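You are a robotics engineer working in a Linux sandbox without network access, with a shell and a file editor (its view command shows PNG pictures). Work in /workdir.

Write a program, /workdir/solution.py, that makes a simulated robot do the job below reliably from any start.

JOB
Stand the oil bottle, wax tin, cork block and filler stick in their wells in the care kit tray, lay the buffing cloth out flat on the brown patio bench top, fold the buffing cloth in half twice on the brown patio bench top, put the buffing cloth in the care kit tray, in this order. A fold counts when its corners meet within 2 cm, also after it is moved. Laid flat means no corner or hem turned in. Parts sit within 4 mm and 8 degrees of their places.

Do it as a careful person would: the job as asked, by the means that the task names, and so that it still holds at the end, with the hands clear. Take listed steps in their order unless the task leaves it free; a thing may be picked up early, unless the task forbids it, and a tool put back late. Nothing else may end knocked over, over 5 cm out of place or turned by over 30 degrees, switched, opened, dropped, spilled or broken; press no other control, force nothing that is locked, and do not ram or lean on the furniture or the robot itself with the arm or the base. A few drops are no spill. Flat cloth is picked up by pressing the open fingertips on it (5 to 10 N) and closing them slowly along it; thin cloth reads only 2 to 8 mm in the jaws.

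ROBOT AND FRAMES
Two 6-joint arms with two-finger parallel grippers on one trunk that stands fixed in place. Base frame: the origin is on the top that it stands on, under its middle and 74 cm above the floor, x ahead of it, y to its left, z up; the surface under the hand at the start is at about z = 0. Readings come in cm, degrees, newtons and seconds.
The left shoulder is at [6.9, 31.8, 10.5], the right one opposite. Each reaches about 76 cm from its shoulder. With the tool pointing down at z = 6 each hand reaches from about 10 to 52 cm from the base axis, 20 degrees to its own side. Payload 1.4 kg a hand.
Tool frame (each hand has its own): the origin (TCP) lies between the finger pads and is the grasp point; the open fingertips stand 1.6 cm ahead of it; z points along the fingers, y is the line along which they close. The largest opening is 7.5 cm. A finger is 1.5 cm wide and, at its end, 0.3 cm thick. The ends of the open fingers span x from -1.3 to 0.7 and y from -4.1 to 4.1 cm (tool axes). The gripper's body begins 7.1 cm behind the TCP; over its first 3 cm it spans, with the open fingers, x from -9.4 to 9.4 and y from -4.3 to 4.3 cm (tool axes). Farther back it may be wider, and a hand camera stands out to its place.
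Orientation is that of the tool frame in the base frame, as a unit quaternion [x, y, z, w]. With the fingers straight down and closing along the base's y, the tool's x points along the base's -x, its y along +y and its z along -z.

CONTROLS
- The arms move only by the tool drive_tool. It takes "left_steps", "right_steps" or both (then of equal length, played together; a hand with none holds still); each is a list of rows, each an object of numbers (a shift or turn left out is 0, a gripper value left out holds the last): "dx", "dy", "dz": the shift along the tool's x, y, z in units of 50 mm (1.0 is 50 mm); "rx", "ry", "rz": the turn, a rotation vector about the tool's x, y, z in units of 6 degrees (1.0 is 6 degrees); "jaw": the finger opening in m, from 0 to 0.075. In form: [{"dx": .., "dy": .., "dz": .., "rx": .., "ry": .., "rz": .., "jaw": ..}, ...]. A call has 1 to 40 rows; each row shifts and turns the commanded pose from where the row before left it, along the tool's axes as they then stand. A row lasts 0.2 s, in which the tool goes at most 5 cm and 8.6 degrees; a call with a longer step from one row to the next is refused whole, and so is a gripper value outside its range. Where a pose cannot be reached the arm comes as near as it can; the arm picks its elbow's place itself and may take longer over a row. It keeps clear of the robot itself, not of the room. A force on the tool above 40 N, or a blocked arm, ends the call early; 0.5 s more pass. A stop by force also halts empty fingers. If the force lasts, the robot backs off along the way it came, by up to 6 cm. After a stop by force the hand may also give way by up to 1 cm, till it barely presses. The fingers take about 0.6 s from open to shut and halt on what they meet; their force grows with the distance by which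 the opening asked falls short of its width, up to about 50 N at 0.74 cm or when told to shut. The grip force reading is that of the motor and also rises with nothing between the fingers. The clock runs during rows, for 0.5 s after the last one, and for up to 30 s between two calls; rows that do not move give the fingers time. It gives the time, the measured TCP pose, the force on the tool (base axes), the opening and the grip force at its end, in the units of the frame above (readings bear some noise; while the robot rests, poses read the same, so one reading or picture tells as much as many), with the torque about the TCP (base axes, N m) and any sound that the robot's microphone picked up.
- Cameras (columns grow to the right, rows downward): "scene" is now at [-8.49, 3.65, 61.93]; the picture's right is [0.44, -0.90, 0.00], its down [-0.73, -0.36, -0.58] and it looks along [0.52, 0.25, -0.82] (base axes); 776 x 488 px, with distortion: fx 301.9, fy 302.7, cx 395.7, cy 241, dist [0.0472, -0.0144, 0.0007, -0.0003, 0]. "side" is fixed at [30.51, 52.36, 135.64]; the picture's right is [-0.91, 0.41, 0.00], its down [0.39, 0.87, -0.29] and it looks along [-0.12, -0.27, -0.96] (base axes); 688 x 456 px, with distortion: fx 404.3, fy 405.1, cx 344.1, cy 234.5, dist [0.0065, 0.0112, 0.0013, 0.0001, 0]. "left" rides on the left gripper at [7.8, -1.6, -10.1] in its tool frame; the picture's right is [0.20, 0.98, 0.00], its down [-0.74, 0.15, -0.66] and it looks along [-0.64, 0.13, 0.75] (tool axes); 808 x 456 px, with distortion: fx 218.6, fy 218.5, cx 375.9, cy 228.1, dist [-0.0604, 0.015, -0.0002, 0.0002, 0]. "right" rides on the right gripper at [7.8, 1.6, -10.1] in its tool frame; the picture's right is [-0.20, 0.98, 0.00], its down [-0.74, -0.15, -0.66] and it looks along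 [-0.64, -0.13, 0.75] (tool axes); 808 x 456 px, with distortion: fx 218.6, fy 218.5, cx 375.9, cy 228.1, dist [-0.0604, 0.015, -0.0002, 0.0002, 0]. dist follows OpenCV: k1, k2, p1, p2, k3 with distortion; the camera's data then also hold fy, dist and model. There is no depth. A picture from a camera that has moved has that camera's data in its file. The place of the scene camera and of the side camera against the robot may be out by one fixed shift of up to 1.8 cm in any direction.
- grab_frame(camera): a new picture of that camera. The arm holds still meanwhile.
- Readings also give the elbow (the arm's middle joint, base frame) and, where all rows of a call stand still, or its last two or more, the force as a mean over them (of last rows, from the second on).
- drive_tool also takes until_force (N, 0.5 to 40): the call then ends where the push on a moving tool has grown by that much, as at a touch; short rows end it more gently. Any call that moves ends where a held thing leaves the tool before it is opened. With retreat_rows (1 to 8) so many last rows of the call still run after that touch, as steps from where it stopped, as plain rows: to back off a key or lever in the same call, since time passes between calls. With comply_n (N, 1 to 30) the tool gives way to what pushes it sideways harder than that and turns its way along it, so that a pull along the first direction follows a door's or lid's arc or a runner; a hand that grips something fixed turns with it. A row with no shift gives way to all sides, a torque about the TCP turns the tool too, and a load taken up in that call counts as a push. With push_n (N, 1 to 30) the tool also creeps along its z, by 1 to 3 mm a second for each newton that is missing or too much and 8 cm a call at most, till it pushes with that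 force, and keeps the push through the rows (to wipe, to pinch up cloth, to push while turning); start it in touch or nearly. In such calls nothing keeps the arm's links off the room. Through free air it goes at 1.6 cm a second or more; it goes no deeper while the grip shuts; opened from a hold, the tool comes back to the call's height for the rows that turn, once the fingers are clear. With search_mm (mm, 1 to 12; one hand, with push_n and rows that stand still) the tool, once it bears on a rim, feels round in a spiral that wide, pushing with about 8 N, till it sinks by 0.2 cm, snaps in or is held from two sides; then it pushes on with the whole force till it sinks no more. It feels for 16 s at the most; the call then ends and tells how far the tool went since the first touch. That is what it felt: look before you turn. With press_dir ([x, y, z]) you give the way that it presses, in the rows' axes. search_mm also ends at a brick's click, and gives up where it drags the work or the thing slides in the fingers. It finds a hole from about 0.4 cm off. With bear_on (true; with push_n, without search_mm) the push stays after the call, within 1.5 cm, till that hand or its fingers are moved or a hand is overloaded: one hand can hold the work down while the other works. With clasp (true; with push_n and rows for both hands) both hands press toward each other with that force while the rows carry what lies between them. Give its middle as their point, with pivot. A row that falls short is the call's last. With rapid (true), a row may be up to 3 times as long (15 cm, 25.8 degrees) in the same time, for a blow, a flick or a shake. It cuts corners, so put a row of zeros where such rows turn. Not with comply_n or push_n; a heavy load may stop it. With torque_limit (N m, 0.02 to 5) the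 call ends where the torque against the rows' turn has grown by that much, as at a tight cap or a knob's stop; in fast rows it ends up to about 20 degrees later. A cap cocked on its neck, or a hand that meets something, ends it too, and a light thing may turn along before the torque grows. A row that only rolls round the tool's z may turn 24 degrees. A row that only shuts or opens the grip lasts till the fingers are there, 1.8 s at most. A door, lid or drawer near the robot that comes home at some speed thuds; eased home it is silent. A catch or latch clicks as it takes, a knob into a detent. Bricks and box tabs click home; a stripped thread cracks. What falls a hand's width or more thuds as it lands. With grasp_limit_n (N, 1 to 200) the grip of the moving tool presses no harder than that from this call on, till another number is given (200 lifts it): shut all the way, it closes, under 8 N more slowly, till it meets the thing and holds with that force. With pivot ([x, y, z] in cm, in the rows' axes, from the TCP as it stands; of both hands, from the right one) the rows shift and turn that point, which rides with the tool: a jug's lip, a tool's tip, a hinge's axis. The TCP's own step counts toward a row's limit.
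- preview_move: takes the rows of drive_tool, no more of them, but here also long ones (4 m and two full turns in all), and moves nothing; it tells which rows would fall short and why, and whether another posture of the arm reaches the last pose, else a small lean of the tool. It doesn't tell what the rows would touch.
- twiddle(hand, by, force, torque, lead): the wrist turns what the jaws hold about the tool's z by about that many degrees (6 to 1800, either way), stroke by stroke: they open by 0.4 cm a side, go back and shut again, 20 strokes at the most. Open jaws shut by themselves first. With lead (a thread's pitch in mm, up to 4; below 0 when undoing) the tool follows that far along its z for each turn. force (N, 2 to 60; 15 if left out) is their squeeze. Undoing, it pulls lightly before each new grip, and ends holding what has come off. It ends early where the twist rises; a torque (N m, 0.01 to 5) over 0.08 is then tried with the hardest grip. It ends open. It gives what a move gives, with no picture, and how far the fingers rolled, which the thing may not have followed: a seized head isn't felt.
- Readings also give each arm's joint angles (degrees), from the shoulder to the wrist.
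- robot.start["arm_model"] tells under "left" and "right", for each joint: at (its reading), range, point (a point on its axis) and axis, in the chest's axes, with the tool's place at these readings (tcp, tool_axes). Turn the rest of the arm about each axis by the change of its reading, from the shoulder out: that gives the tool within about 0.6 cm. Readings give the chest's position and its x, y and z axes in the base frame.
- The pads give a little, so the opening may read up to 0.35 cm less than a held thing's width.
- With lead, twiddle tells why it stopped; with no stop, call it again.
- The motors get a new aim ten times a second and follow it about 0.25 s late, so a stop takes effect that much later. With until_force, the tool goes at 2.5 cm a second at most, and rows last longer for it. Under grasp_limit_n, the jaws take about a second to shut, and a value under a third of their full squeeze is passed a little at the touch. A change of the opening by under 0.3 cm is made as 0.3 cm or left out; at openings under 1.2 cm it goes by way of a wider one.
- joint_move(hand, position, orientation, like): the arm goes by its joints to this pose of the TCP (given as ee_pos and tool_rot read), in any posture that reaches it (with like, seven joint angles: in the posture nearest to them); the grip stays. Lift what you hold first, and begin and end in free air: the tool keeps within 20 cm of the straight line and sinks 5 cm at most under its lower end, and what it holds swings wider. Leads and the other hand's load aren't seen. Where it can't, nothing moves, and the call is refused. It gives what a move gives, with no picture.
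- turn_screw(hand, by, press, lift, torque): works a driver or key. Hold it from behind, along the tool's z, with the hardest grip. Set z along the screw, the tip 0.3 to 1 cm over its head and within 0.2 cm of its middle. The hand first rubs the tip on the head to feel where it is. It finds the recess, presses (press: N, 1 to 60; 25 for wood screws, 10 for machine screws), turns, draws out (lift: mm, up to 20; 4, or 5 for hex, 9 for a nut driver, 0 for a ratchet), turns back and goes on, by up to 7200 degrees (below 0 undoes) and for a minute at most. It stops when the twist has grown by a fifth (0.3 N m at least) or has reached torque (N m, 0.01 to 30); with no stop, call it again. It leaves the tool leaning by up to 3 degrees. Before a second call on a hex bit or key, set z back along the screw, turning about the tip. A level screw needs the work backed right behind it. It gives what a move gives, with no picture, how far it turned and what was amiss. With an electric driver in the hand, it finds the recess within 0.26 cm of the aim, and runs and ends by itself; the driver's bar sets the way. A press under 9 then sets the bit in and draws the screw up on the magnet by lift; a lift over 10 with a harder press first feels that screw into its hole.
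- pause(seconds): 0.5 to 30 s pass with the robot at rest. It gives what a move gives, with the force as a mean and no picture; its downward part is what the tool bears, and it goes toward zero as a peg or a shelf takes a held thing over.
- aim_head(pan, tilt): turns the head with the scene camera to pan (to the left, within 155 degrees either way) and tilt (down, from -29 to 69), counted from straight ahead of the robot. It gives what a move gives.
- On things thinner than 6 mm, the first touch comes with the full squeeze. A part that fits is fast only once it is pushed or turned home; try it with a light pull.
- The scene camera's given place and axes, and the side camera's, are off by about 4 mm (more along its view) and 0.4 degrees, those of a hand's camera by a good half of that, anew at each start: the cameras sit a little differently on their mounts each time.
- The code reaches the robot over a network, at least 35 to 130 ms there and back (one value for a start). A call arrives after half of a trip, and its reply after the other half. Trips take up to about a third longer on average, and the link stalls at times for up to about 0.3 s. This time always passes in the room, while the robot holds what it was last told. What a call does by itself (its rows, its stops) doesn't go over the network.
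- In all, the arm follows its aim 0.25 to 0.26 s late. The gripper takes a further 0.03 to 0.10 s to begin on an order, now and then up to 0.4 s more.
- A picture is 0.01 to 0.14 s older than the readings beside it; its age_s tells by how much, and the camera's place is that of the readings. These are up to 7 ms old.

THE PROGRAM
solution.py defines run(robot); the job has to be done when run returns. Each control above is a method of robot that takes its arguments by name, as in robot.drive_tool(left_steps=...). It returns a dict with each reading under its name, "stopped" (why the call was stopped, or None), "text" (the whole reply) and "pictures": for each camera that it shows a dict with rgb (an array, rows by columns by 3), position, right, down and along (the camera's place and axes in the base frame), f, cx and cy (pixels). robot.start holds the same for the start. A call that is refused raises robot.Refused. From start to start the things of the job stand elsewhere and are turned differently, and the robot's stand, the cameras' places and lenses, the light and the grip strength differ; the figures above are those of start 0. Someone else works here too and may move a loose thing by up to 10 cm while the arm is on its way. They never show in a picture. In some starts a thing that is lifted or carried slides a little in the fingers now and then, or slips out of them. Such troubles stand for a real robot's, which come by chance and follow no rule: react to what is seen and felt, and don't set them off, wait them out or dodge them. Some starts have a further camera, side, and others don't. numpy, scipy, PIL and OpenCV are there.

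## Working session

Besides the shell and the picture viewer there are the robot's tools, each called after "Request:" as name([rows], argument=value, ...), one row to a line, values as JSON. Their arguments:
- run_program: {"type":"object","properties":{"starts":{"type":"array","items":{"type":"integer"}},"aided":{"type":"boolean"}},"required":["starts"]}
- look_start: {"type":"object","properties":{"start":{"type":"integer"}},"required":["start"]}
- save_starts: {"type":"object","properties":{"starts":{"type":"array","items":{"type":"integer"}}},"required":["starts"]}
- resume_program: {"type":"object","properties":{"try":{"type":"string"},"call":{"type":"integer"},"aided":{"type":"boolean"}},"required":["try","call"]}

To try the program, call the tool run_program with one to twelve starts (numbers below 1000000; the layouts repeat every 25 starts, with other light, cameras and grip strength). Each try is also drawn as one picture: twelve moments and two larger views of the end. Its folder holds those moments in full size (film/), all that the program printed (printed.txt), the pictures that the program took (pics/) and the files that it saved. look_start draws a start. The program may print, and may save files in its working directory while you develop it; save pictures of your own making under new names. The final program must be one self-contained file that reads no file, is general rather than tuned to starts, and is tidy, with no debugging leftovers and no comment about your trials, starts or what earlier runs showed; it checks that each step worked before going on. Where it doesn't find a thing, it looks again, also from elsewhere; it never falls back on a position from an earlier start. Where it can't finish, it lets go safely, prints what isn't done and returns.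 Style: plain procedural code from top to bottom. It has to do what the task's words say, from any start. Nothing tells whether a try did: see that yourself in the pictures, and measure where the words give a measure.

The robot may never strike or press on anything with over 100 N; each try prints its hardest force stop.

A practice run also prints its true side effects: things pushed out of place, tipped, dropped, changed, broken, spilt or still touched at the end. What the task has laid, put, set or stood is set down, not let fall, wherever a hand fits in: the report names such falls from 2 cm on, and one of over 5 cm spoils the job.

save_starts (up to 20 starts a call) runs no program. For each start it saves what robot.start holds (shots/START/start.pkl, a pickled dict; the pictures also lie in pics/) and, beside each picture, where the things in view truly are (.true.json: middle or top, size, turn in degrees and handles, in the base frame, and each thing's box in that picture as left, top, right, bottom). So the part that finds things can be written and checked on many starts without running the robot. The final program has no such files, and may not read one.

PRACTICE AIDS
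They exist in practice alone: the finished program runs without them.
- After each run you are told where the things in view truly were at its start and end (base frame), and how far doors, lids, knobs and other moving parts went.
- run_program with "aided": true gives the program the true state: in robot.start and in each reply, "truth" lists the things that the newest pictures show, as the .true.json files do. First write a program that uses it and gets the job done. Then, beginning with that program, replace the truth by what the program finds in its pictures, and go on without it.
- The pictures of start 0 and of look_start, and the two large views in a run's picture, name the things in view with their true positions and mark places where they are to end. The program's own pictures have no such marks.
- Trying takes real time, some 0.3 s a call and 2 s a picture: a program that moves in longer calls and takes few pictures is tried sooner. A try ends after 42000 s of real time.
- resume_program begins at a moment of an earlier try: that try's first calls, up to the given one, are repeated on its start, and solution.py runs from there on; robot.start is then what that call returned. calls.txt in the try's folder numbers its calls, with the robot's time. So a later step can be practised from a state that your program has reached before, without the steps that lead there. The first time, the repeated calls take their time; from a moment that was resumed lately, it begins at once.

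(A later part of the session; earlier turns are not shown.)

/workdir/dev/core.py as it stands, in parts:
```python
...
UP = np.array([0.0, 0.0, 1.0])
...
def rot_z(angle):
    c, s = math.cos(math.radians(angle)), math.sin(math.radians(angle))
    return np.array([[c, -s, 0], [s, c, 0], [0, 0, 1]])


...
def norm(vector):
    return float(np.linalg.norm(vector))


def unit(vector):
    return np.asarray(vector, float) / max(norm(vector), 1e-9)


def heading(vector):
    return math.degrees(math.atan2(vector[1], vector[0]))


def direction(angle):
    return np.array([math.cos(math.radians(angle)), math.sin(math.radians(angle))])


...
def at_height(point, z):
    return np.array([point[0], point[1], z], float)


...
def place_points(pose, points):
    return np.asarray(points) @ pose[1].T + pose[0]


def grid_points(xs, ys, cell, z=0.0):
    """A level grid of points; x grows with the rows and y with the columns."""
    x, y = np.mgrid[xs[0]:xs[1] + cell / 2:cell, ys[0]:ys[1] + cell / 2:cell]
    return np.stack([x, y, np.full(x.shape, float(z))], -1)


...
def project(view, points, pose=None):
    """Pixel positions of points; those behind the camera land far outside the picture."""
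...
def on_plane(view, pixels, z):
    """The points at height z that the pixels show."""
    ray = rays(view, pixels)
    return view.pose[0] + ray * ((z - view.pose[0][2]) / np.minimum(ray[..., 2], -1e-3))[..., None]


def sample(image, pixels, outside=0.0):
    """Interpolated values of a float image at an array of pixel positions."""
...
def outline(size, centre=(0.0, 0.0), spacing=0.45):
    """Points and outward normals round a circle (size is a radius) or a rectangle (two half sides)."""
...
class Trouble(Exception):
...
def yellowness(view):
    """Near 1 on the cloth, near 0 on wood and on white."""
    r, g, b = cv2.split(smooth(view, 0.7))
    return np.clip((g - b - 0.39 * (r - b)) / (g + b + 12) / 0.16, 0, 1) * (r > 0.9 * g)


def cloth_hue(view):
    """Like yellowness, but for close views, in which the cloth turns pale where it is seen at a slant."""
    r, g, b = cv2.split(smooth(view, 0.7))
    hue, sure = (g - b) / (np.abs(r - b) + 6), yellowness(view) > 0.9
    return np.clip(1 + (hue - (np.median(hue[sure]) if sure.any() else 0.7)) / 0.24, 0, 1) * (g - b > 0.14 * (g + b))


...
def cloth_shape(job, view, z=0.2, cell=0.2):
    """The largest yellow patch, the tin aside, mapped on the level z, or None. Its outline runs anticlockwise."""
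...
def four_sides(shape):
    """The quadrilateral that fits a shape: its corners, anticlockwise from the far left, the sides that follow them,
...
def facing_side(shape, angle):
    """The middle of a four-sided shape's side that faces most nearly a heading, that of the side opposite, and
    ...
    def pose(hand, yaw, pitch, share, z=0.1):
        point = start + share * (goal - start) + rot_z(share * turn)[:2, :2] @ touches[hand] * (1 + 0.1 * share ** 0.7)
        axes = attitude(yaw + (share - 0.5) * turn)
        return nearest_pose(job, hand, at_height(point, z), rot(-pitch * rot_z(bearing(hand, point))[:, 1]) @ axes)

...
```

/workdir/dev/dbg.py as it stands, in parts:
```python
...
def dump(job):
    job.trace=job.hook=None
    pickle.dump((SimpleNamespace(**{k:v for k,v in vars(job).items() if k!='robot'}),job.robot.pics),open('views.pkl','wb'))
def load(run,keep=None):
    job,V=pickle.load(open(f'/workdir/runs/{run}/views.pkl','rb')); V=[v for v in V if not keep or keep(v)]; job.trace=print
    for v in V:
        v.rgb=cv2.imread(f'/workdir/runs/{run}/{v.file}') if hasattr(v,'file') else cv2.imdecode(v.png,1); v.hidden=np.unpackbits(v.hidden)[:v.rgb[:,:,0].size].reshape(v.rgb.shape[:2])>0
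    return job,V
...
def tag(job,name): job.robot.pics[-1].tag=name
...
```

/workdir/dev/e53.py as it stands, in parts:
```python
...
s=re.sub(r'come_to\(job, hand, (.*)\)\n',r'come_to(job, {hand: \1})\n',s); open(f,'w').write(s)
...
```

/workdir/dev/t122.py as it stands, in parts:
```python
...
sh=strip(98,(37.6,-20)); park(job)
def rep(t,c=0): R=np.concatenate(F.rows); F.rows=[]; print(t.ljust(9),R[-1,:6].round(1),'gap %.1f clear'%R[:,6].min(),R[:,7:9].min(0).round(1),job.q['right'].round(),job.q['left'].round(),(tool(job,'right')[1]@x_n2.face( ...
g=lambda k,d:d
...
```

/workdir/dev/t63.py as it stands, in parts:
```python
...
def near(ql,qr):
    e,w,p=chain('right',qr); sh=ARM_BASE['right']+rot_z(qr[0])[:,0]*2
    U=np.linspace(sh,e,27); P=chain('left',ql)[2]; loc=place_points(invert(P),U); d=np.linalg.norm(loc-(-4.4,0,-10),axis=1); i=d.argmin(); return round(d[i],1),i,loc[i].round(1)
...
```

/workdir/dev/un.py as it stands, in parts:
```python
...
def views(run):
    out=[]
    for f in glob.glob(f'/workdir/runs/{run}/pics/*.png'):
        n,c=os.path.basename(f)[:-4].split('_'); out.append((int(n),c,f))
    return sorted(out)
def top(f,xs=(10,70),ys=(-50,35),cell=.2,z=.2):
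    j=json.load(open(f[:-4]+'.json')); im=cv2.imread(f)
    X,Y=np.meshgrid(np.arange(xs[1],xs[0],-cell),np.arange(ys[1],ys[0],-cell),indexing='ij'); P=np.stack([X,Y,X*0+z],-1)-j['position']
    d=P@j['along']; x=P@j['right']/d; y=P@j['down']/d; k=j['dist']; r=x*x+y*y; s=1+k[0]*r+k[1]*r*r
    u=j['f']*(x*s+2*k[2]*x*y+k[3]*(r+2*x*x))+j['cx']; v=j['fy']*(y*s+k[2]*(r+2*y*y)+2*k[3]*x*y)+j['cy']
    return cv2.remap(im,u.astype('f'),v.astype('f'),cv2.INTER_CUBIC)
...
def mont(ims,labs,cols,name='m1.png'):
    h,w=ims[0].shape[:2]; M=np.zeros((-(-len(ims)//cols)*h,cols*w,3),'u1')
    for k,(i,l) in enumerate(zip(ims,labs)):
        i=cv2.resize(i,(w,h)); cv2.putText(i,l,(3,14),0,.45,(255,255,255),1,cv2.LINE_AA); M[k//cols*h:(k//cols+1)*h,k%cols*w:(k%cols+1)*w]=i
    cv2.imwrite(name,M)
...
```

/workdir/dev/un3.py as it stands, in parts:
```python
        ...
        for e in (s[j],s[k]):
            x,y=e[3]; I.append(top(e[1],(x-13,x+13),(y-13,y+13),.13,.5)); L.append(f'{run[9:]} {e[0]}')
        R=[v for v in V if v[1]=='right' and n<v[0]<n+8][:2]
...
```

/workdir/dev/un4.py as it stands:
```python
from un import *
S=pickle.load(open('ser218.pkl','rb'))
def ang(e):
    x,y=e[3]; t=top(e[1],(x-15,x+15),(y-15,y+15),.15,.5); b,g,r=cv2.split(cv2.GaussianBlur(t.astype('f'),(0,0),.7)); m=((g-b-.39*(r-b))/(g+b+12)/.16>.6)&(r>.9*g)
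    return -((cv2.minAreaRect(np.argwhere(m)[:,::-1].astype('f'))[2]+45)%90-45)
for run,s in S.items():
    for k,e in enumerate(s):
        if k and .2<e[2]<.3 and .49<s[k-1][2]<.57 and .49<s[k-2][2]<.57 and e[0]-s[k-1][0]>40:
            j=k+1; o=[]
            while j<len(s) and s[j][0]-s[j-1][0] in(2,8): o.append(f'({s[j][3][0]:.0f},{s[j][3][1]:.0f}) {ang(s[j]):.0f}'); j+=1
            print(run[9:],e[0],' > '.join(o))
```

View /workdir/dev/m1.png

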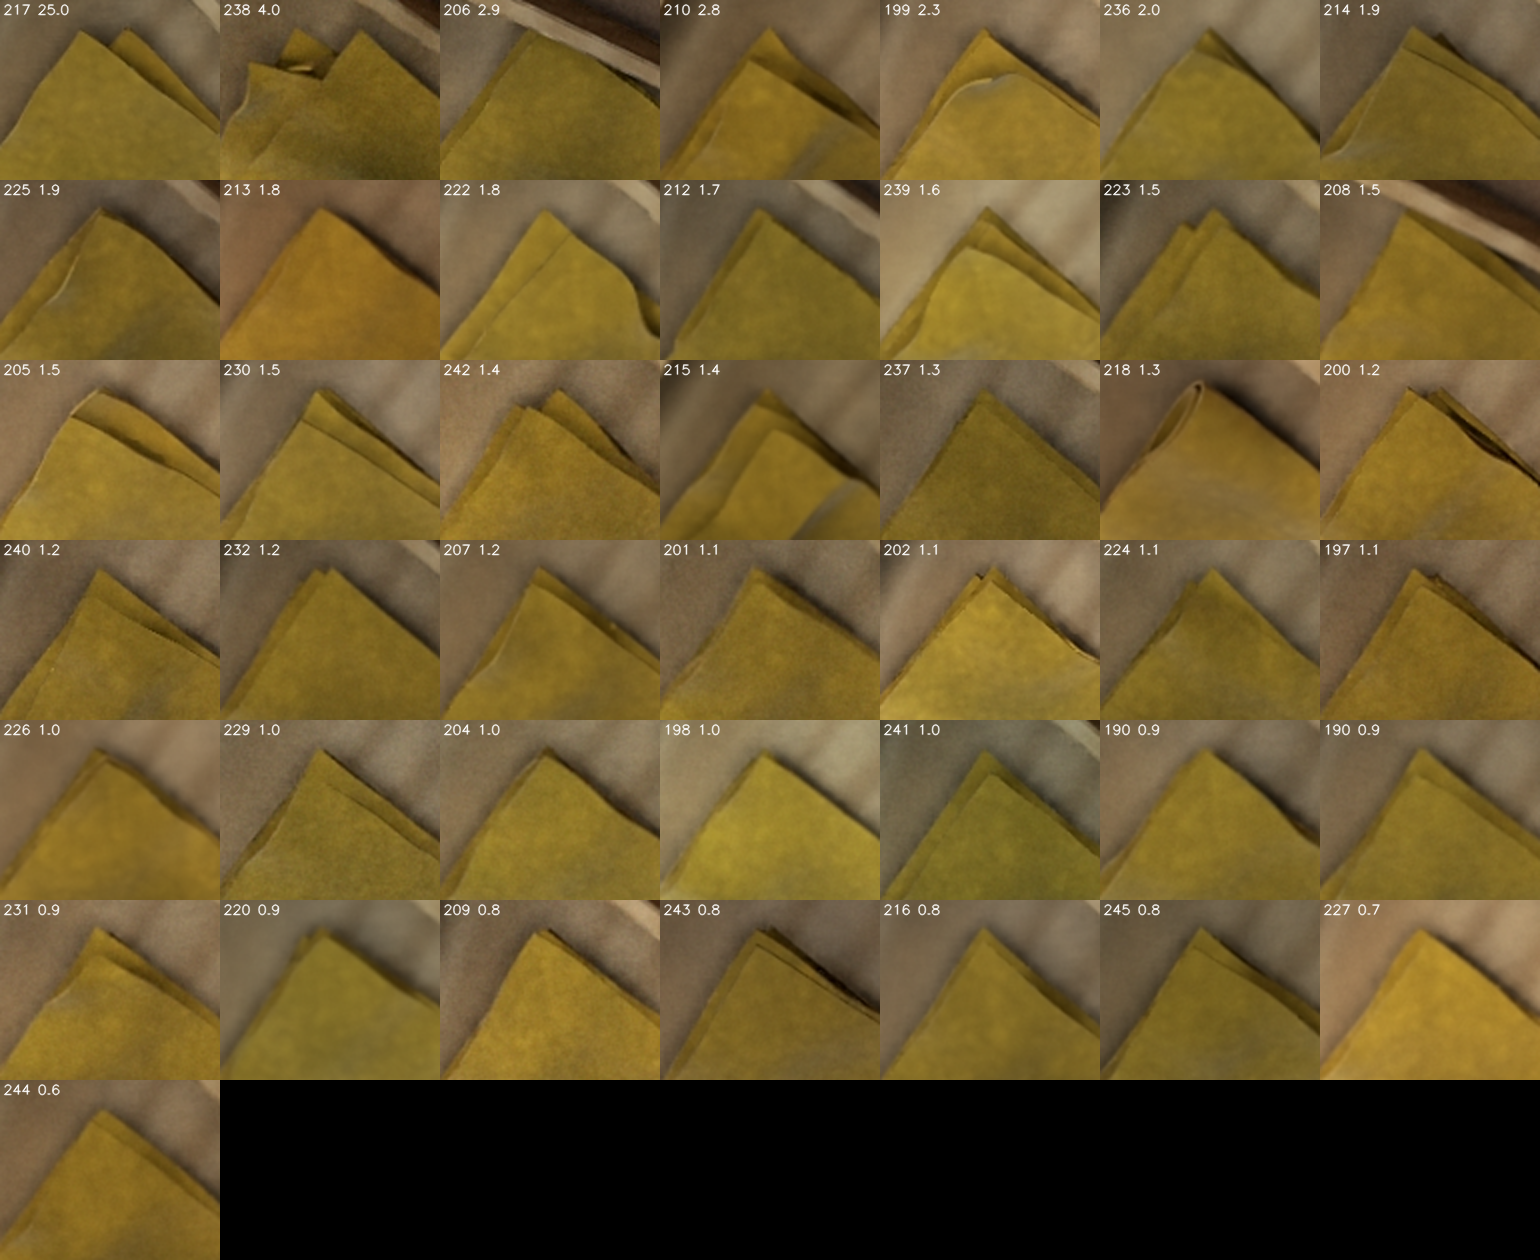

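```bash
cd /workdir/dev; cat > ds2.py <<'E'
import dbg,core,pickle,un
from core import *
D=pickle.load(open('ds.pkl','rb')); J=[d.job for d in D if d.job][0]
TR={6:(27.5,12),8:(27.5,12),12:(27.5,12),11:(32.5,12),3:(32.5,22),18:(32.5,22),20:(32.5,22)}
def fan(view,corner,out,a,r=5):
    patch=grid_points((-r,3.5),(-r,r),0.1); pixels=project(view,place_points((corner,rot_z(heading(out))),patch))
    yellow=ndimage.binary_opening(sample(cloth_hue(view)*(yellowness(view)>.75),pixels)>.5); P=ndimage.label(yellow)[0]; m=P==np.bincount(P.ravel(),yellow.ravel()).argmax(); pts=patch[m,:2]
    tips=[pts[np.argsort(pts@direction(s))[-3:]].mean(0) for s in(-a,a)]
    return norm(tips[0]-tips[1]),m,tips,sample(view.rgb.astype('f'),pixels)
I=[];L=[]
for d in D:
    job=d.job or SimpleNamespace(**{**vars(J),'tray':(at_height(TR.get(int(d.name)%25,(32.4,17)),0),np.eye(3))})
    sh=cloth_shape(job,d.scene,.8); q=four_sides(sh); fold,hems,angle=facing_side(sh,90); out,along,_=rot_z(angle).T; C=np.c_[q.corners,np.zeros(4)]; k=np.argmax(C@(along-out)); corner=C[k]+(.4+.6*d.bay)*UP
    if not d.job:
        m=cv2.morphologyEx((yellowness(d.view)>.8).astype('u1'),cv2.MORPH_OPEN,np.ones((3,3))); n,l,s,c=cv2.connectedComponentsWithStats(m); P=on_plane(d.view,np.argwhere(l==1+s[1:,4].argmax())[:,::-1].astype(float),corner[2]); t=P[np.argmax(P@(along-out))]
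        d.view.pose=(d.view.pose[0]+at_height(sh.outline[np.argmax(sh.outline@(along-out)[:2])]-t[:2],0),d.view.pose[1])
    d.corner,d.out=corner,unit(along-out)
    F=[fan(d.view,corner,along-out,a) for a in(15,22,30)]; near=sh.outline[np.linalg.norm(sh.outline-C[k,:2],axis=1)<6]; st=[near[np.argmax(near@direction(heading(along-out)+s))] for s in(-25,25)]
    print(d.name,'bay' if d.bay else '   ','%.1f'%d.max,'gap %.1f'%q.gaps[k],'fan',*['%.1f'%f[0] for f in F],'scene fan %.1f'%norm(st[0]-st[1]),q.sides.round(1))
    f,m,tips,im=F[1]; im=np.ascontiguousarray(im[...,::-1]).astype('u1'); im[m&~ndimage.binary_erosion(m)]=(255,0,0); im=cv2.resize(im,None,fx=1.5,fy=1.5)
    for t in tips: cv2.circle(im,(int((t[1]+5)*15),int((t[0]+5)*15)),3,(0,0,255))
    I.append(im); L.append(f'{d.name} {d.max:.1f} f{f:.1f}')
un.mont(I,L,10); pickle.dump(D,open('ds_b.pkl','wb'))
from un import *
S=pickle.load(open('ser219.pkl','rb')); I=[];L=[]
for run,ns in (('219_start236',(781,1159,1413)),('219_start238',(452,891)),('219_start240',(526,)),('219_start241',(617,)),('219_start237',(615,))):
    V=views(run); s=S[run]
    for n in ns:
        k=[e[0] for e in s].index(n); j=k
        while s[j-1][2]<.35: j-=1
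        for e in (s[j],s[k]):
            x,y=e[3]; I.append(top(e[1],(x-13,x+13),(y-13,y+13),.13,.5)); L.append(f'{run[9:]} {e[0]}')
        for v in [v for v in V if v[1]=='right' and n<v[0]<n+8][:2]:
            im=cv2.imread(v[2]); b,g,r=cv2.split(im.astype('f')); m=((g-b-.39*(r-b))/(g+b+12)/.16>.6)&(r>.9*g); ys,xs=np.nonzero(m); cx=int(np.clip(np.median(xs),190,618))
            I.append(cv2.resize(im[:380,cx-190:cx+190],(200,200),interpolation=cv2.INTER_AREA)); L.append(str(v[0]))
mont(I,L,8,'m2.png')
E
python3 ds2.py; sed -i 's/ser218/ser219/' un4.py; python3 un4.py
```

```text
217 bay 25.0 gap 1.2 fan 1.7 1.7 1.8 scene fan 1.8 [17.3 18.7 19.5 18.3]
217     24.7 gap 1.5 fan 1.7 2.5 2.6 scene fan 3.2 [18.  18.  19.5 18.8]
210     7.8 gap 0.5 fan 0.2 0.2 0.5 scene fan 0.8 [18.3 16.1 18.  18.6]
238 bay 4.0 gap 1.6 fan 2.5 3.1 4.4 scene fan 2.9 [17.5 17.9 18.6 17.6]
210     3.0 gap 0.5 fan 0.0 0.2 0.3 scene fan 0.4 [18.1 17.8 17.5 17.8]
206 bay 2.9 gap 1.3 fan 0.0 0.3 2.8 scene fan 0.4 [17.7 18.3 18.4 18.3]
210 bay 2.8 gap 0.2 fan 0.1 0.1 0.3 scene fan 0.0 [17.8 17.7 17.7 17.6]
228     2.7 gap 0.7 fan 0.1 0.1 0.3 scene fan 1.5 [18.1 18.1 18.  17.7]
206     2.6 gap 0.8 fan 0.1 0.1 0.2 scene fan 1.0 [17.8 17.5 18.4 17.8]
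214     2.6 gap 1.1 fan 1.2 1.5 2.0 scene fan 3.4 [18.  18.1 17.5 17.8]
205     2.3 gap 0.9 fan 1.0 1.1 1.2 scene fan 1.6 [18.2 17.7 17.1 17.6]
199 bay 2.3 gap 0.4 fan 0.0 0.2 0.2 scene fan 0.3 [17.8 18.  17.3 17.7]
199     2.0 gap 0.8 fan 0.1 0.1 0.3 scene fan 0.7 [17.8 17.8 17.8 17.5]
236 bay 2.0 gap 0.2 fan 0.0 0.2 0.2 scene fan 0.3 [17.6 17.5 18.  17.9]
214 bay 1.9 gap 0.7 fan 0.1 0.4 1.1 scene fan 1.4 [17.5 18.  17.4 18. ]
215     1.9 gap 0.3 fan 0.0 0.2 0.2 scene fan 0.3 [18.3 17.8 17.7 17.5]
225 bay 1.9 gap 0.5 fan 0.1 0.3 0.4 scene fan 1.0 [17.1 17.8 18.  18.5]
213     1.9 gap 0.7 fan 0.1 0.3 0.7 scene fan 0.4 [18.2 17.3 17.7 18.1]
213 bay 1.8 gap 0.5 fan 0.2 0.2 0.4 scene fan 0.7 [17.6 18.2 18.1 18.2]
222 bay 1.8 gap 0.4 fan 0.1 0.1 0.1 scene fan 0.0 [17.1 18.2 19.4 18. ]
212 bay 1.7 gap 0.4 fan 0.0 0.2 0.2 scene fan 0.0 [17.4 17.8 18.7 18.6]
208     1.7 gap 0.5 fan 0.1 0.1 1.4 scene fan 1.8 [17.6 16.9 18.2 18.2]
239 bay 1.6 gap 0.2 fan 0.0 0.2 0.2 scene fan 0.0 [17.9 17.2 17.3 17.2]
223 bay 1.5 gap 0.8 fan 0.0 0.9 1.4 scene fan 1.0 [19.5 19.1 18.2 13.2]
208 bay 1.5 gap 1.0 fan 0.1 0.4 2.2 scene fan 0.3 [17.5 17.7 18.1 18.3]
205 bay 1.5 gap 0.6 fan 0.2 0.4 0.9 scene fan 1.4 [17.5 17.9 17.5 18. ]
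230 bay 1.5 gap 0.3 fan 0.2 0.4 0.4 scene fan 0.6 [17.6 17.9 17.5 17.4]
205     1.4 gap 0.7 fan 0.1 0.1 0.1 scene fan 1.2 [17.2 17.4 18.1 17.8]
242 bay 1.4 gap 0.7 fan 0.1 1.7 1.7 scene fan 1.4 [17.9 18.4 18.3 17.5]
218     1.4 gap 0.4 fan 0.2 0.3 0.5 scene fan 1.3 [17.3 18.5 17.6 18.3]
215 bay 1.4 gap 0.0 fan 0.1 0.3 0.3 scene fan 0.4 [18.2 17.5 17.3 17.8]
215     1.4 gap 0.1 fan 0.0 0.2 0.2 scene fan 0.4 [18.5 17.4 17.3 17.4]
203     1.4 gap 0.3 fan 0.1 0.1 0.1 scene fan 1.0 [17.6 17.5 19.  17.8]
237 bay 1.3 gap 0.4 fan 0.1 0.1 0.1 scene fan 0.3 [17.2 17.6 18.8 18.2]
212     1.3 gap 0.7 fan 0.3 0.5 0.8 scene fan 0.6 [17.9 17.5 18.5 17.9]
202     1.3 gap 0.3 fan 0.8 1.2 1.2 scene fan 0.7 [18.  17.4 18.1 17.8]
197     1.3 gap 0.4 fan 0.7 1.1 1.1 scene fan 1.6 [18.2 17.4 17.4 17.6]
190     1.3 gap 0.3 fan 0.3 0.3 0.5 scene fan 0.8 [17.8 17.5 17.8 17.6]
218 bay 1.3 gap 0.6 fan 0.7 1.0 1.0 scene fan 0.6 [17.4 17.8 17.9 17.6]
200 bay 1.2 gap 0.6 fan 1.2 1.2 1.4 scene fan 1.0 [18.1 18.  18.3 18.3]
240 bay 1.2 gap 0.4 fan 0.1 0.1 0.2 scene fan 0.3 [17.7 18.  17.5 18. ]
232 bay 1.2 gap 0.3 fan 0.6 0.8 1.2 scene fan 0.7 [17.7 18.2 18.6 18.1]
200     1.2 gap 0.9 fan 1.1 1.1 1.2 scene fan 1.6 [18.6 17.8 17.7 17.7]
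207     1.2 gap 0.5 fan 0.1 0.1 0.1 scene fan 1.0 [17.6 17.7 18.3 17.9]
207 bay 1.2 gap 0.5 fan 0.1 0.1 0.3 scene fan 0.6 [17.4 18.  17.8 18.1]
201 bay 1.1 gap 0.4 fan 0.1 0.1 0.3 scene fan 0.6 [17.6 17.7 17.6 18. ]
202 bay 1.1 gap 0.3 fan 0.3 0.9 0.9 scene fan 0.7 [17.6 17.7 18.  18. ]
224 bay 1.1 gap 0.4 fan 0.1 0.3 0.7 scene fan 0.6 [17.5 17.8 17.8 18. ]
190     1.1 gap 0.3 fan 0.3 1.0 1.2 scene fan 1.0 [18.1 17.  18.4 18.1]
197 bay 1.1 gap 0.2 fan 0.1 0.4 0.9 scene fan 0.7 [18.  18.  17.6 18. ]
226 bay 1.0 gap 0.5 fan 0.0 0.2 1.0 scene fan 0.7 [17.6 17.7 17.5 17.4]
229 bay 1.0 gap 0.1 fan 0.1 0.3 0.3 scene fan 0.3 [17.8 17.1 17.1 17.5]
204 bay 1.0 gap 0.4 fan 0.1 0.1 0.2 scene fan 0.3 [18.4 17.9 17.7 17.8]
198 bay 1.0 gap 0.4 fan 0.1 0.1 0.4 scene fan 0.6 [18.  18.2 18.  18.2]
241 bay 1.0 gap 0.2 fan 0.0 0.2 0.2 scene fan 0.0 [17.4 17.9 18.1 18.1]
198     1.0 gap 0.6 fan 0.1 0.3 0.3 scene fan 1.1 [18.2 17.2 18.2 18.2]
190 bay 0.9 gap 0.3 fan 0.2 0.2 0.3 scene fan 0.7 [17.8 18.1 18.4 18.1]
190 bay 0.9 gap 0.3 fan 0.1 0.1 0.1 scene fan 0.0 [17.9 18.  17.6 18. ]
231 bay 0.9 gap 0.4 fan 0.1 0.3 0.6 scene fan 0.6 [17.8 17.8 17.3 18. ]
204     0.9 gap 0.3 fan 0.0 0.2 0.3 scene fan 0.8 [18.3 17.7 17.7 17.8]
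220 bay 0.9 gap 0.4 fan 0.4 0.7 0.7 scene fan 0.7 [17.8 17.9 18.1 18.4]
220     0.8 gap 0.7 fan 0.5 0.6 0.8 scene fan 0.6 [17.9 17.7 18.4 17.6]
209 bay 0.8 gap 0.4 fan 0.4 0.5 0.7 scene fan 0.6 [17.6 17.3 17.6 17.7]
243 bay 0.8 gap 0.3 fan 0.4 0.5 0.6 scene fan 0.6 [18.1 18.  17.4 18.2]
216 bay 0.8 gap 0.3 fan 0.0 0.2 0.2 scene fan 0.7 [17.5 17.7 17.9 17.9]
245 bay 0.8 gap 0.3 fan 0.1 0.1 0.2 scene fan 1.1 [17.3 17.9 17.  18. ]
201     0.7 gap 0.8 fan 0.1 0.3 0.3 scene fan 0.7 [18.  17.8 18.  17.5]
216     0.7 gap 0.8 fan 0.1 0.4 0.4 scene fan 1.0 [17.6 18.  18.6 17.6]
227 bay 0.7 gap 0.3 fan 0.1 0.1 0.3 scene fan 0.3 [17.5 17.8 17.5 17.8]
209     0.7 gap 0.3 fan 0.0 0.2 0.2 scene fan 0.6 [18.2 16.  17.5 17.9]
244 bay 0.6 gap 0.5 fan 0.0 0.3 0.5 scene fan 0.6 [17.6 18.1 17.9 17.9]
236 755 (46,-19) 1 > (33,-26) -37 > (31,-27) 24 > (29,-27) 4
236 1133 (46,-20) -0 > (33,-27) 44 > (32,-27) 26 > (30,-27) 1
236 1379 (46,-20) -5 > (33,-27) 38 > (32,-27) 23 > (31,-27) 16 > (30,-27) 7
237 597 (47,-20) -5 > (30,-26) 17 > (28,-26) -2
238 434 (46,-19) -8 > (32,-23) 39 > (29,-23) 10
238 865 (45,-19) -5 > (32,-24) 43 > (30,-24) 24 > (27,-24) 1
239 591 (47,-22) -3 > (30,-26) -4
240 508 (44,-21) -6 > (31,-24) 18 > (29,-24) -2
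240 787 (46,-20) -7 > (31,-24) 27 > (28,-23) -2
241 599 (48,-20) -5 > (33,-23) 23 > (32,-23) 8
241 819 (47,-18) -0 > (33,-23) 37 > (30,-23) 2
242 648 (47,-21) -3 > (35,-25) 44 > (32,-25) 13
243 470 (48,-19) -1 > (35,-23) 42 > (34,-23) 27 > (32,-23) 8
244 580 (47,-20) -6 > (29,-23) -11 > (29,-23) -4
245 511 (44,-18) -2 > (30,-23) 27 > (27,-23) -0
```

View /workdir/dev/m1.png

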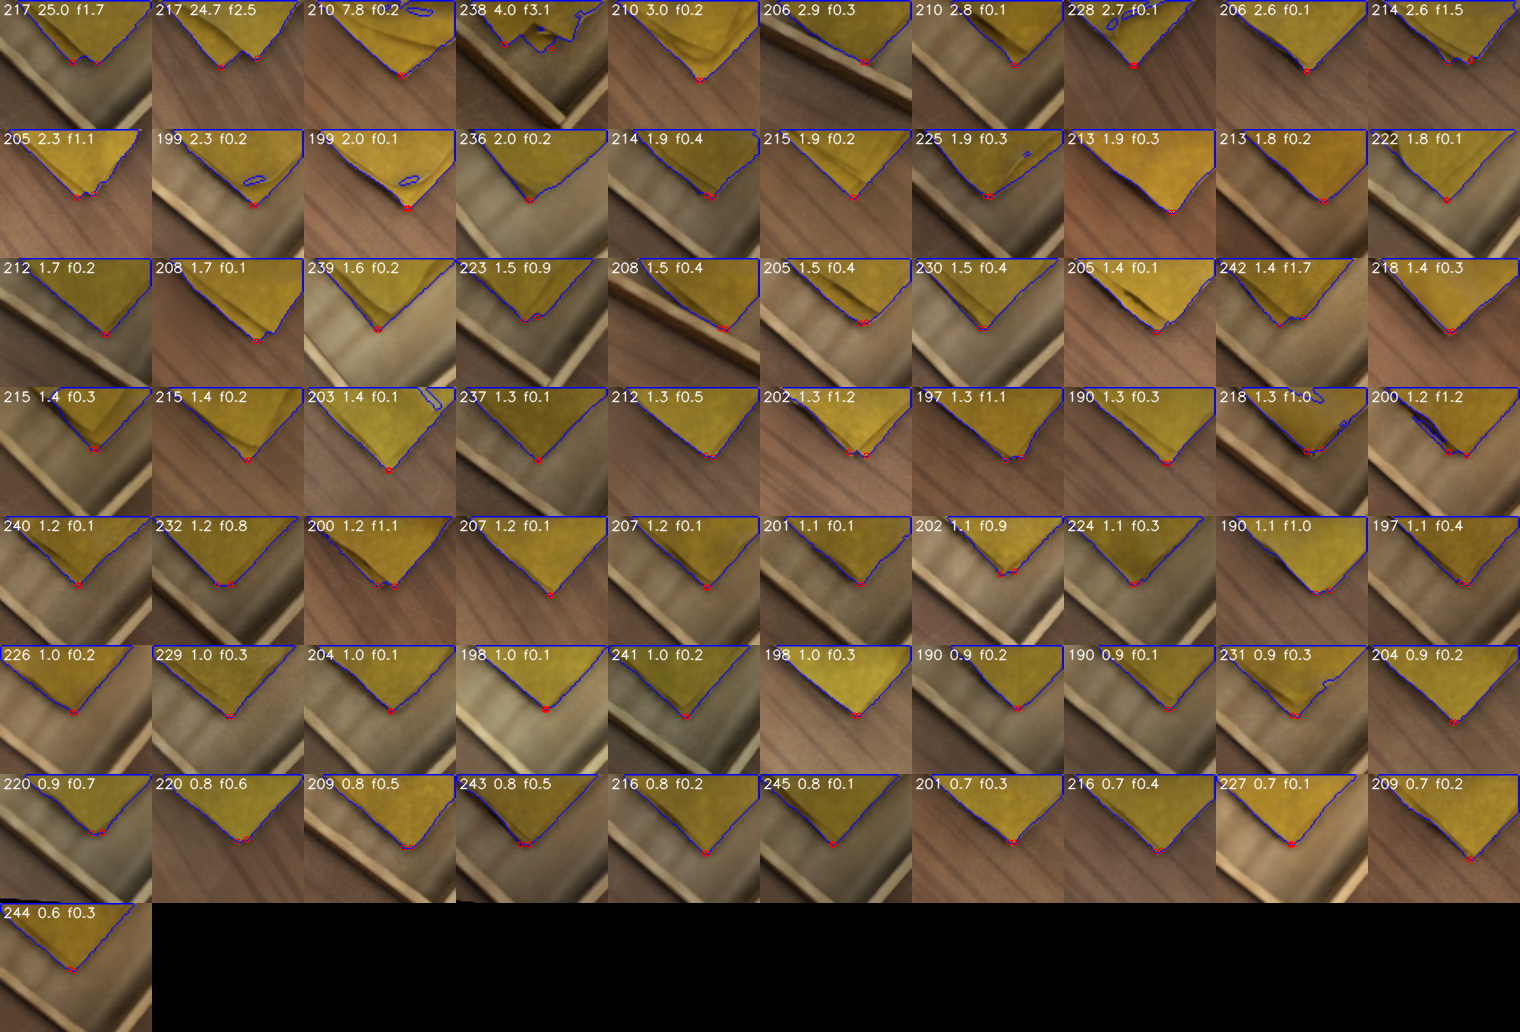

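View /workdir/dev/m2.png

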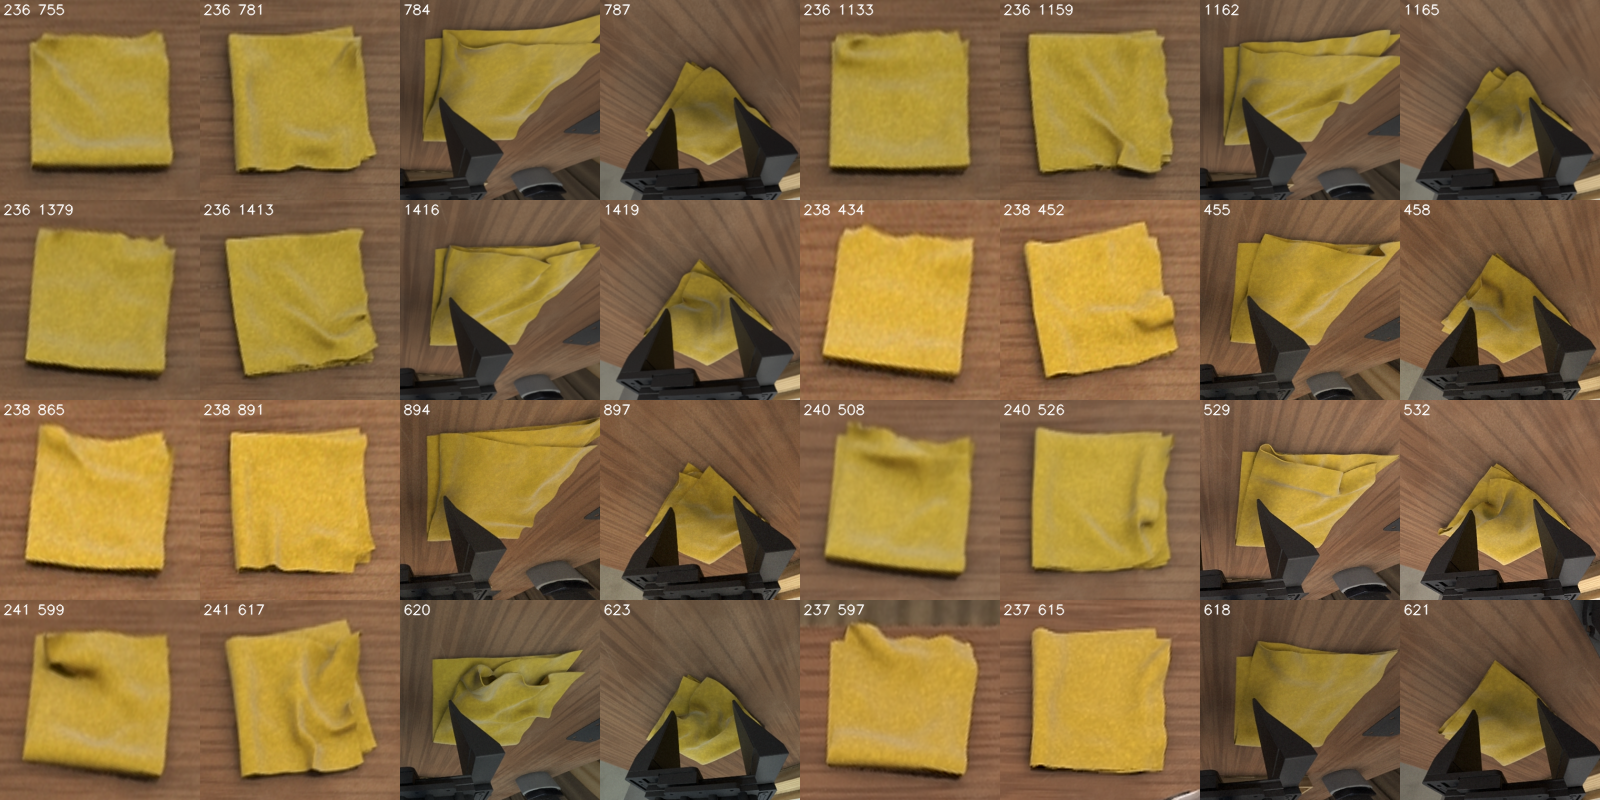

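```bash
cd /workdir/dev; cat t144.py; cat fake.py; cat > ts.py <<'E'
import dbg,core,glob,re,os
from core import *
for d in sorted(glob.glob('/workdir/runs/21[67]_*')):
    run=os.path.basename(d); job,V=dbg.load(run,lambda v:v.tag.startswith('stow')); o=[]; a=180; last=0
    for v in V:
        if v.call-last>40: a=180; o.append(f'| call {v.call} t {v.reading["time"]:.0f}')
        else: a=a+.7*(90-a)
        last=v.call; sh=cloth_shape(job,v,.8); a=facing_side(sh,a)[2]%360; C=np.array(v.truth['buffing cloth']['own_corners'])
        o.append(f'{a:.0f}({np.linalg.norm(C[:,None]-C,axis=-1).max():.1f}{"b" if sh.middle[1]>0 else ""})')
    print(run,*o)
E
python3 ts.py
```

```text
from fake import *
import dbg; dbg.log=lambda *a,**k:None
core.smooth=core.smooth; core.find_corner=lambda job,hand,g,o:at_height(g,0); core.find_arch=lambda job,s,g:(g+.3*UP,.5)
for tray in ((32.5,12),(27.5,12),(32.5,22)):
    job=pickle.load(open('../runs/195_start130/job_70.pkl','rb')); job.trace=lambda *a,**k:None; job.hook=lambda n,*a:n=="ear" and print("  ear",tip_of(tool(job,"right")).round(),round(yaw_of(tool(job,"right")))); F=Fake(job); job.tray=(np.array([*tray,0.]),job.tray[1]); true_parts(job); job.edge=tray[0]+30
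    def see(tag): R=np.vstack(F.rows); F.rows=[]; print(tray,tag,'gap,clL,clR',R[:,6:9].min(0).round(1),'at',R[R[:,7].argmin(),:3].round(),R[R[:,8].argmin(),3:6].round(),'tilt',R[:,9:].max(0).round())
    lane=hem_place(job,'left',False,0)[1]; S=shape_of([(55,lane+3),(20,lane+3),(20,lane-32),(55,lane-32)])
    core.see_fold=lambda *a:None; core.see_cloth=lambda job:S
    park(job); lay_out(job,S,choose_hold(job,S,np.array([-1,0]))); see('in')
    S2=shape_of([(51,lane+3),(16,lane+3),(16,lane-32),(51,lane-32)]); core.see_cloth=lambda job:park(job) or S2; park(job); fold_once(job,S); see("fold")
    lane=left_lane(job); park(job); slide(job,np.array([36.,lane-16]),STRIP_PLACE,-93,{h:3*direction(180)+12*direction(180+s) for h,s in zip(HANDS,(-90,90))},0,5.); see('turn')
    S=shape_of([(58.3,-10),(22.9,-10),(22.9,-28),(58.3,-28)]); st=strip_layout(S); job.berth=-5; park(job)
    o=take_open_corner(job,S,st); see('open'); take_closed_corner(job,st); see('closed'); turn_over(job,st,o); see('over')
    bay=compose(job.tray,(at_height(BAY_CENTRE,0),np.eye(3))); ready=np.array([max(bay[0][0], 26.5), min(bay[0][1] - 30, -15.5)]); park(job); take_fold(job,ready,90); see('take'); draw_in(job,bay); see('in'); park(job); see('park')
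"""kinematic stand-in for the robot"""
from dbg import *
class Fake:
    def __init__(s,job):
        s.cmd={h:forward(h,job.q[h]) for h in HANDS}; s.q={h:job.q[h].copy() for h in HANDS}; s.w={h:4. for h in HANDS}; s.t=0; s.calls=0; s.rows=[]; s.pics=[SimpleNamespace(cam='scene')]; s.job=job; s.worst={}
        job.command=dict(s.cmd); job.robot=s; note(job,s.read())
    def read(s):
        r={'text':'','time':s.t,'stopped':None,'head pan, tilt':np.zeros(2)}
        for h,side in zip(HANDS,(-1,1)):
            q=s.q[h]; r[h+'_joint angles']=[side*q[0],q[1],0,q[2]+90,q[3]+90,90-side*q[4],-side*q[5]]; r[h+'_width']=s.w[h]; r[h+'_force']=[0,0,0]
            r[h+'_ee_pos']=forward(h,q)[0]; r[h+'_tool_rot']=Rotation.from_matrix(forward(h,q)[1]).as_quat()
        return r
    def pause(s,seconds): s.t+=seconds; return s.read()
    def drive_tool(s,left_steps=None,right_steps=None,**k):
        n=len(left_steps or right_steps); s.calls+=1; s.t+=.5+.2*n; rows=[]
        for i in range(n):
            for h,st in zip(HANDS,(left_steps,right_steps)):
                if st:
                    w=st[i]; s.cmd[h]=compose(s.cmd[h],(5*np.array([w.get(k,0) for k in('dx','dy','dz')]),rot(6*np.array([w.get(k,0) for k in('rx','ry','rz')]))))
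                    if 'jaw' in w: s.w[h]=max(.24,100*w['jaw'])
            for h in HANDS:
                c=inverse(h,s.cmd[h])
                if c is None: print('BEYOND',h,s.cmd[h][0])
                else: s.q[h]=c-np.clip(c-s.q[h],-FRICTION_LAG,FRICTION_LAG)
            q=s.q; P={h:true_pose(s.job,h,q[h]) for h in HANDS}
            rows.append(np.r_[tip_of(P['left']),tip_of(P['right']),arm_gap(s.job,q),[clearance(s.job,h,[P[h]],s.w[h])[0] for h in HANDS],[math.degrees(math.acos(min(1,-P[h][1][2,2]))) for h in HANDS]])
        s.rows.append(np.array(rows)); return s.read()
def shape_of(poly,cell=.2):
    ground=grid_points((-25,75),(-75,100),cell,.2); mask=np.zeros(ground.shape[:2],np.uint8)
    cv2.fillPoly(mask,[np.round((np.array(poly)-ground[0,0,:2])/cell).astype(np.int32)[:,::-1]],1)
    contour=cv2.findContours(mask,cv2.RETR_EXTERNAL,cv2.CHAIN_APPROX_NONE)[0][0]; points=ground[mask>0][:,:2]
    return SimpleNamespace(outline=ground[contour[:,0,1],contour[:,0,0],:2],points=points,middle=points.mean(0),cover=len(points)*(cell/35)**2,cell=cell,origin=ground[0,0,:2],level=.2,depth=cv2.distanceTransform(mask,cv2.DIST_L2,5)*cell)
def fake_job(run='033_start3'):
    job=pickle.load(open(f'/workdir/runs/{run}/job_parts.pkl','rb')); job.failed_spots=[]; job.trace=print; job.hook=lambda *a:None; Fake(job); return job
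core.stretch=lambda job:hands_apart(job)
core.aim_by_cloth=lambda *a:None; core.cloth_reach=lambda *a:[17.5,17.5]
import dbg; dbg.log=print
216_start197 | call 569 t 1162 180(1.9) 133(1.3) 86(1.3) 89(1.1b)
216_start198 | call 449 t 911 175(1.0) 91(1.0) 88(1.0b)
216_start199 | call 545 t 1160 176(2.3) 112(2.2) 90(2.0) 84(2.3b)
216_start200 | call 481 t 971 174(1.5) 118(1.4) 106(1.4) 100(1.2) 88(1.2b)
216_start201 | call 441 t 843 183(0.9) 111(0.8) 90(0.7) 86(1.1b)
216_start202 | call 522 t 1029 174(1.3) 83(1.3) 85(1.1b)
216_start203 | call 471 t 957 179(1.3) 131(1.2) 113(1.4) 93(1.4)
216_start204 | call 532 t 1074 176(1.1) 131(1.2) 94(0.9) 90(1.0b)
216_start205 | call 380 t 720 173(2.6) 110(2.3) 97(2.3) | call 637 t 1241 180(1.6) 129(1.5) 89(1.4) 87(1.5b)
216_start206 | call 483 t 936 175(2.5) 122(2.6) 89(2.6) 73(2.9b)
216_start207 | call 582 t 1284 181(1.5) 126(1.4) 101(1.2) 88(1.2b)
216_start208 | call 648 t 1434 171(1.8) 118(1.9) 91(1.7) 75(1.5b)
217_start209 | call 567 t 1198 178(0.9) 111(0.8) 91(0.7) 83(0.8b)
217_start210 | call 755 t 1470 170(8.3) 91(7.8) | call 1046 t 2070 188(3.2) 127(2.9) 94(3.0) 89(2.8b)
217_start211
217_start212 | call 661 t 1403 175(1.4) 113(1.3) 91(1.3) 80(1.7b)
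217_start213 | call 698 t 1437 177(1.8) 113(1.8) 93(1.9) 88(1.8b)
217_start214 | call 549 t 1191 176(2.8) 81(2.6) 87(2.6) 84(1.9b)
217_start215 | call 383 t 715 174(2.6) 112(2.1) 91(1.9) | call 765 t 1556 179(1.9) 110(1.5) 89(1.4) 90(1.4b)
217_start216 | call 458 t 925 180(0.7) 115(0.8) 90(0.7) 86(0.8b)
217_start217 | call 732 t 1522 167(24.8) 118(24.8) 112(24.8) 110(24.8) 104(24.7) 91(25.0b)
217_start218 | call 641 t 1348 175(1.7) 143(1.4) 91(1.4) 83(1.3b)
217_start219
217_start220 | call 380 t 738 174(0.7) 102(0.8) 84(0.9b)
```

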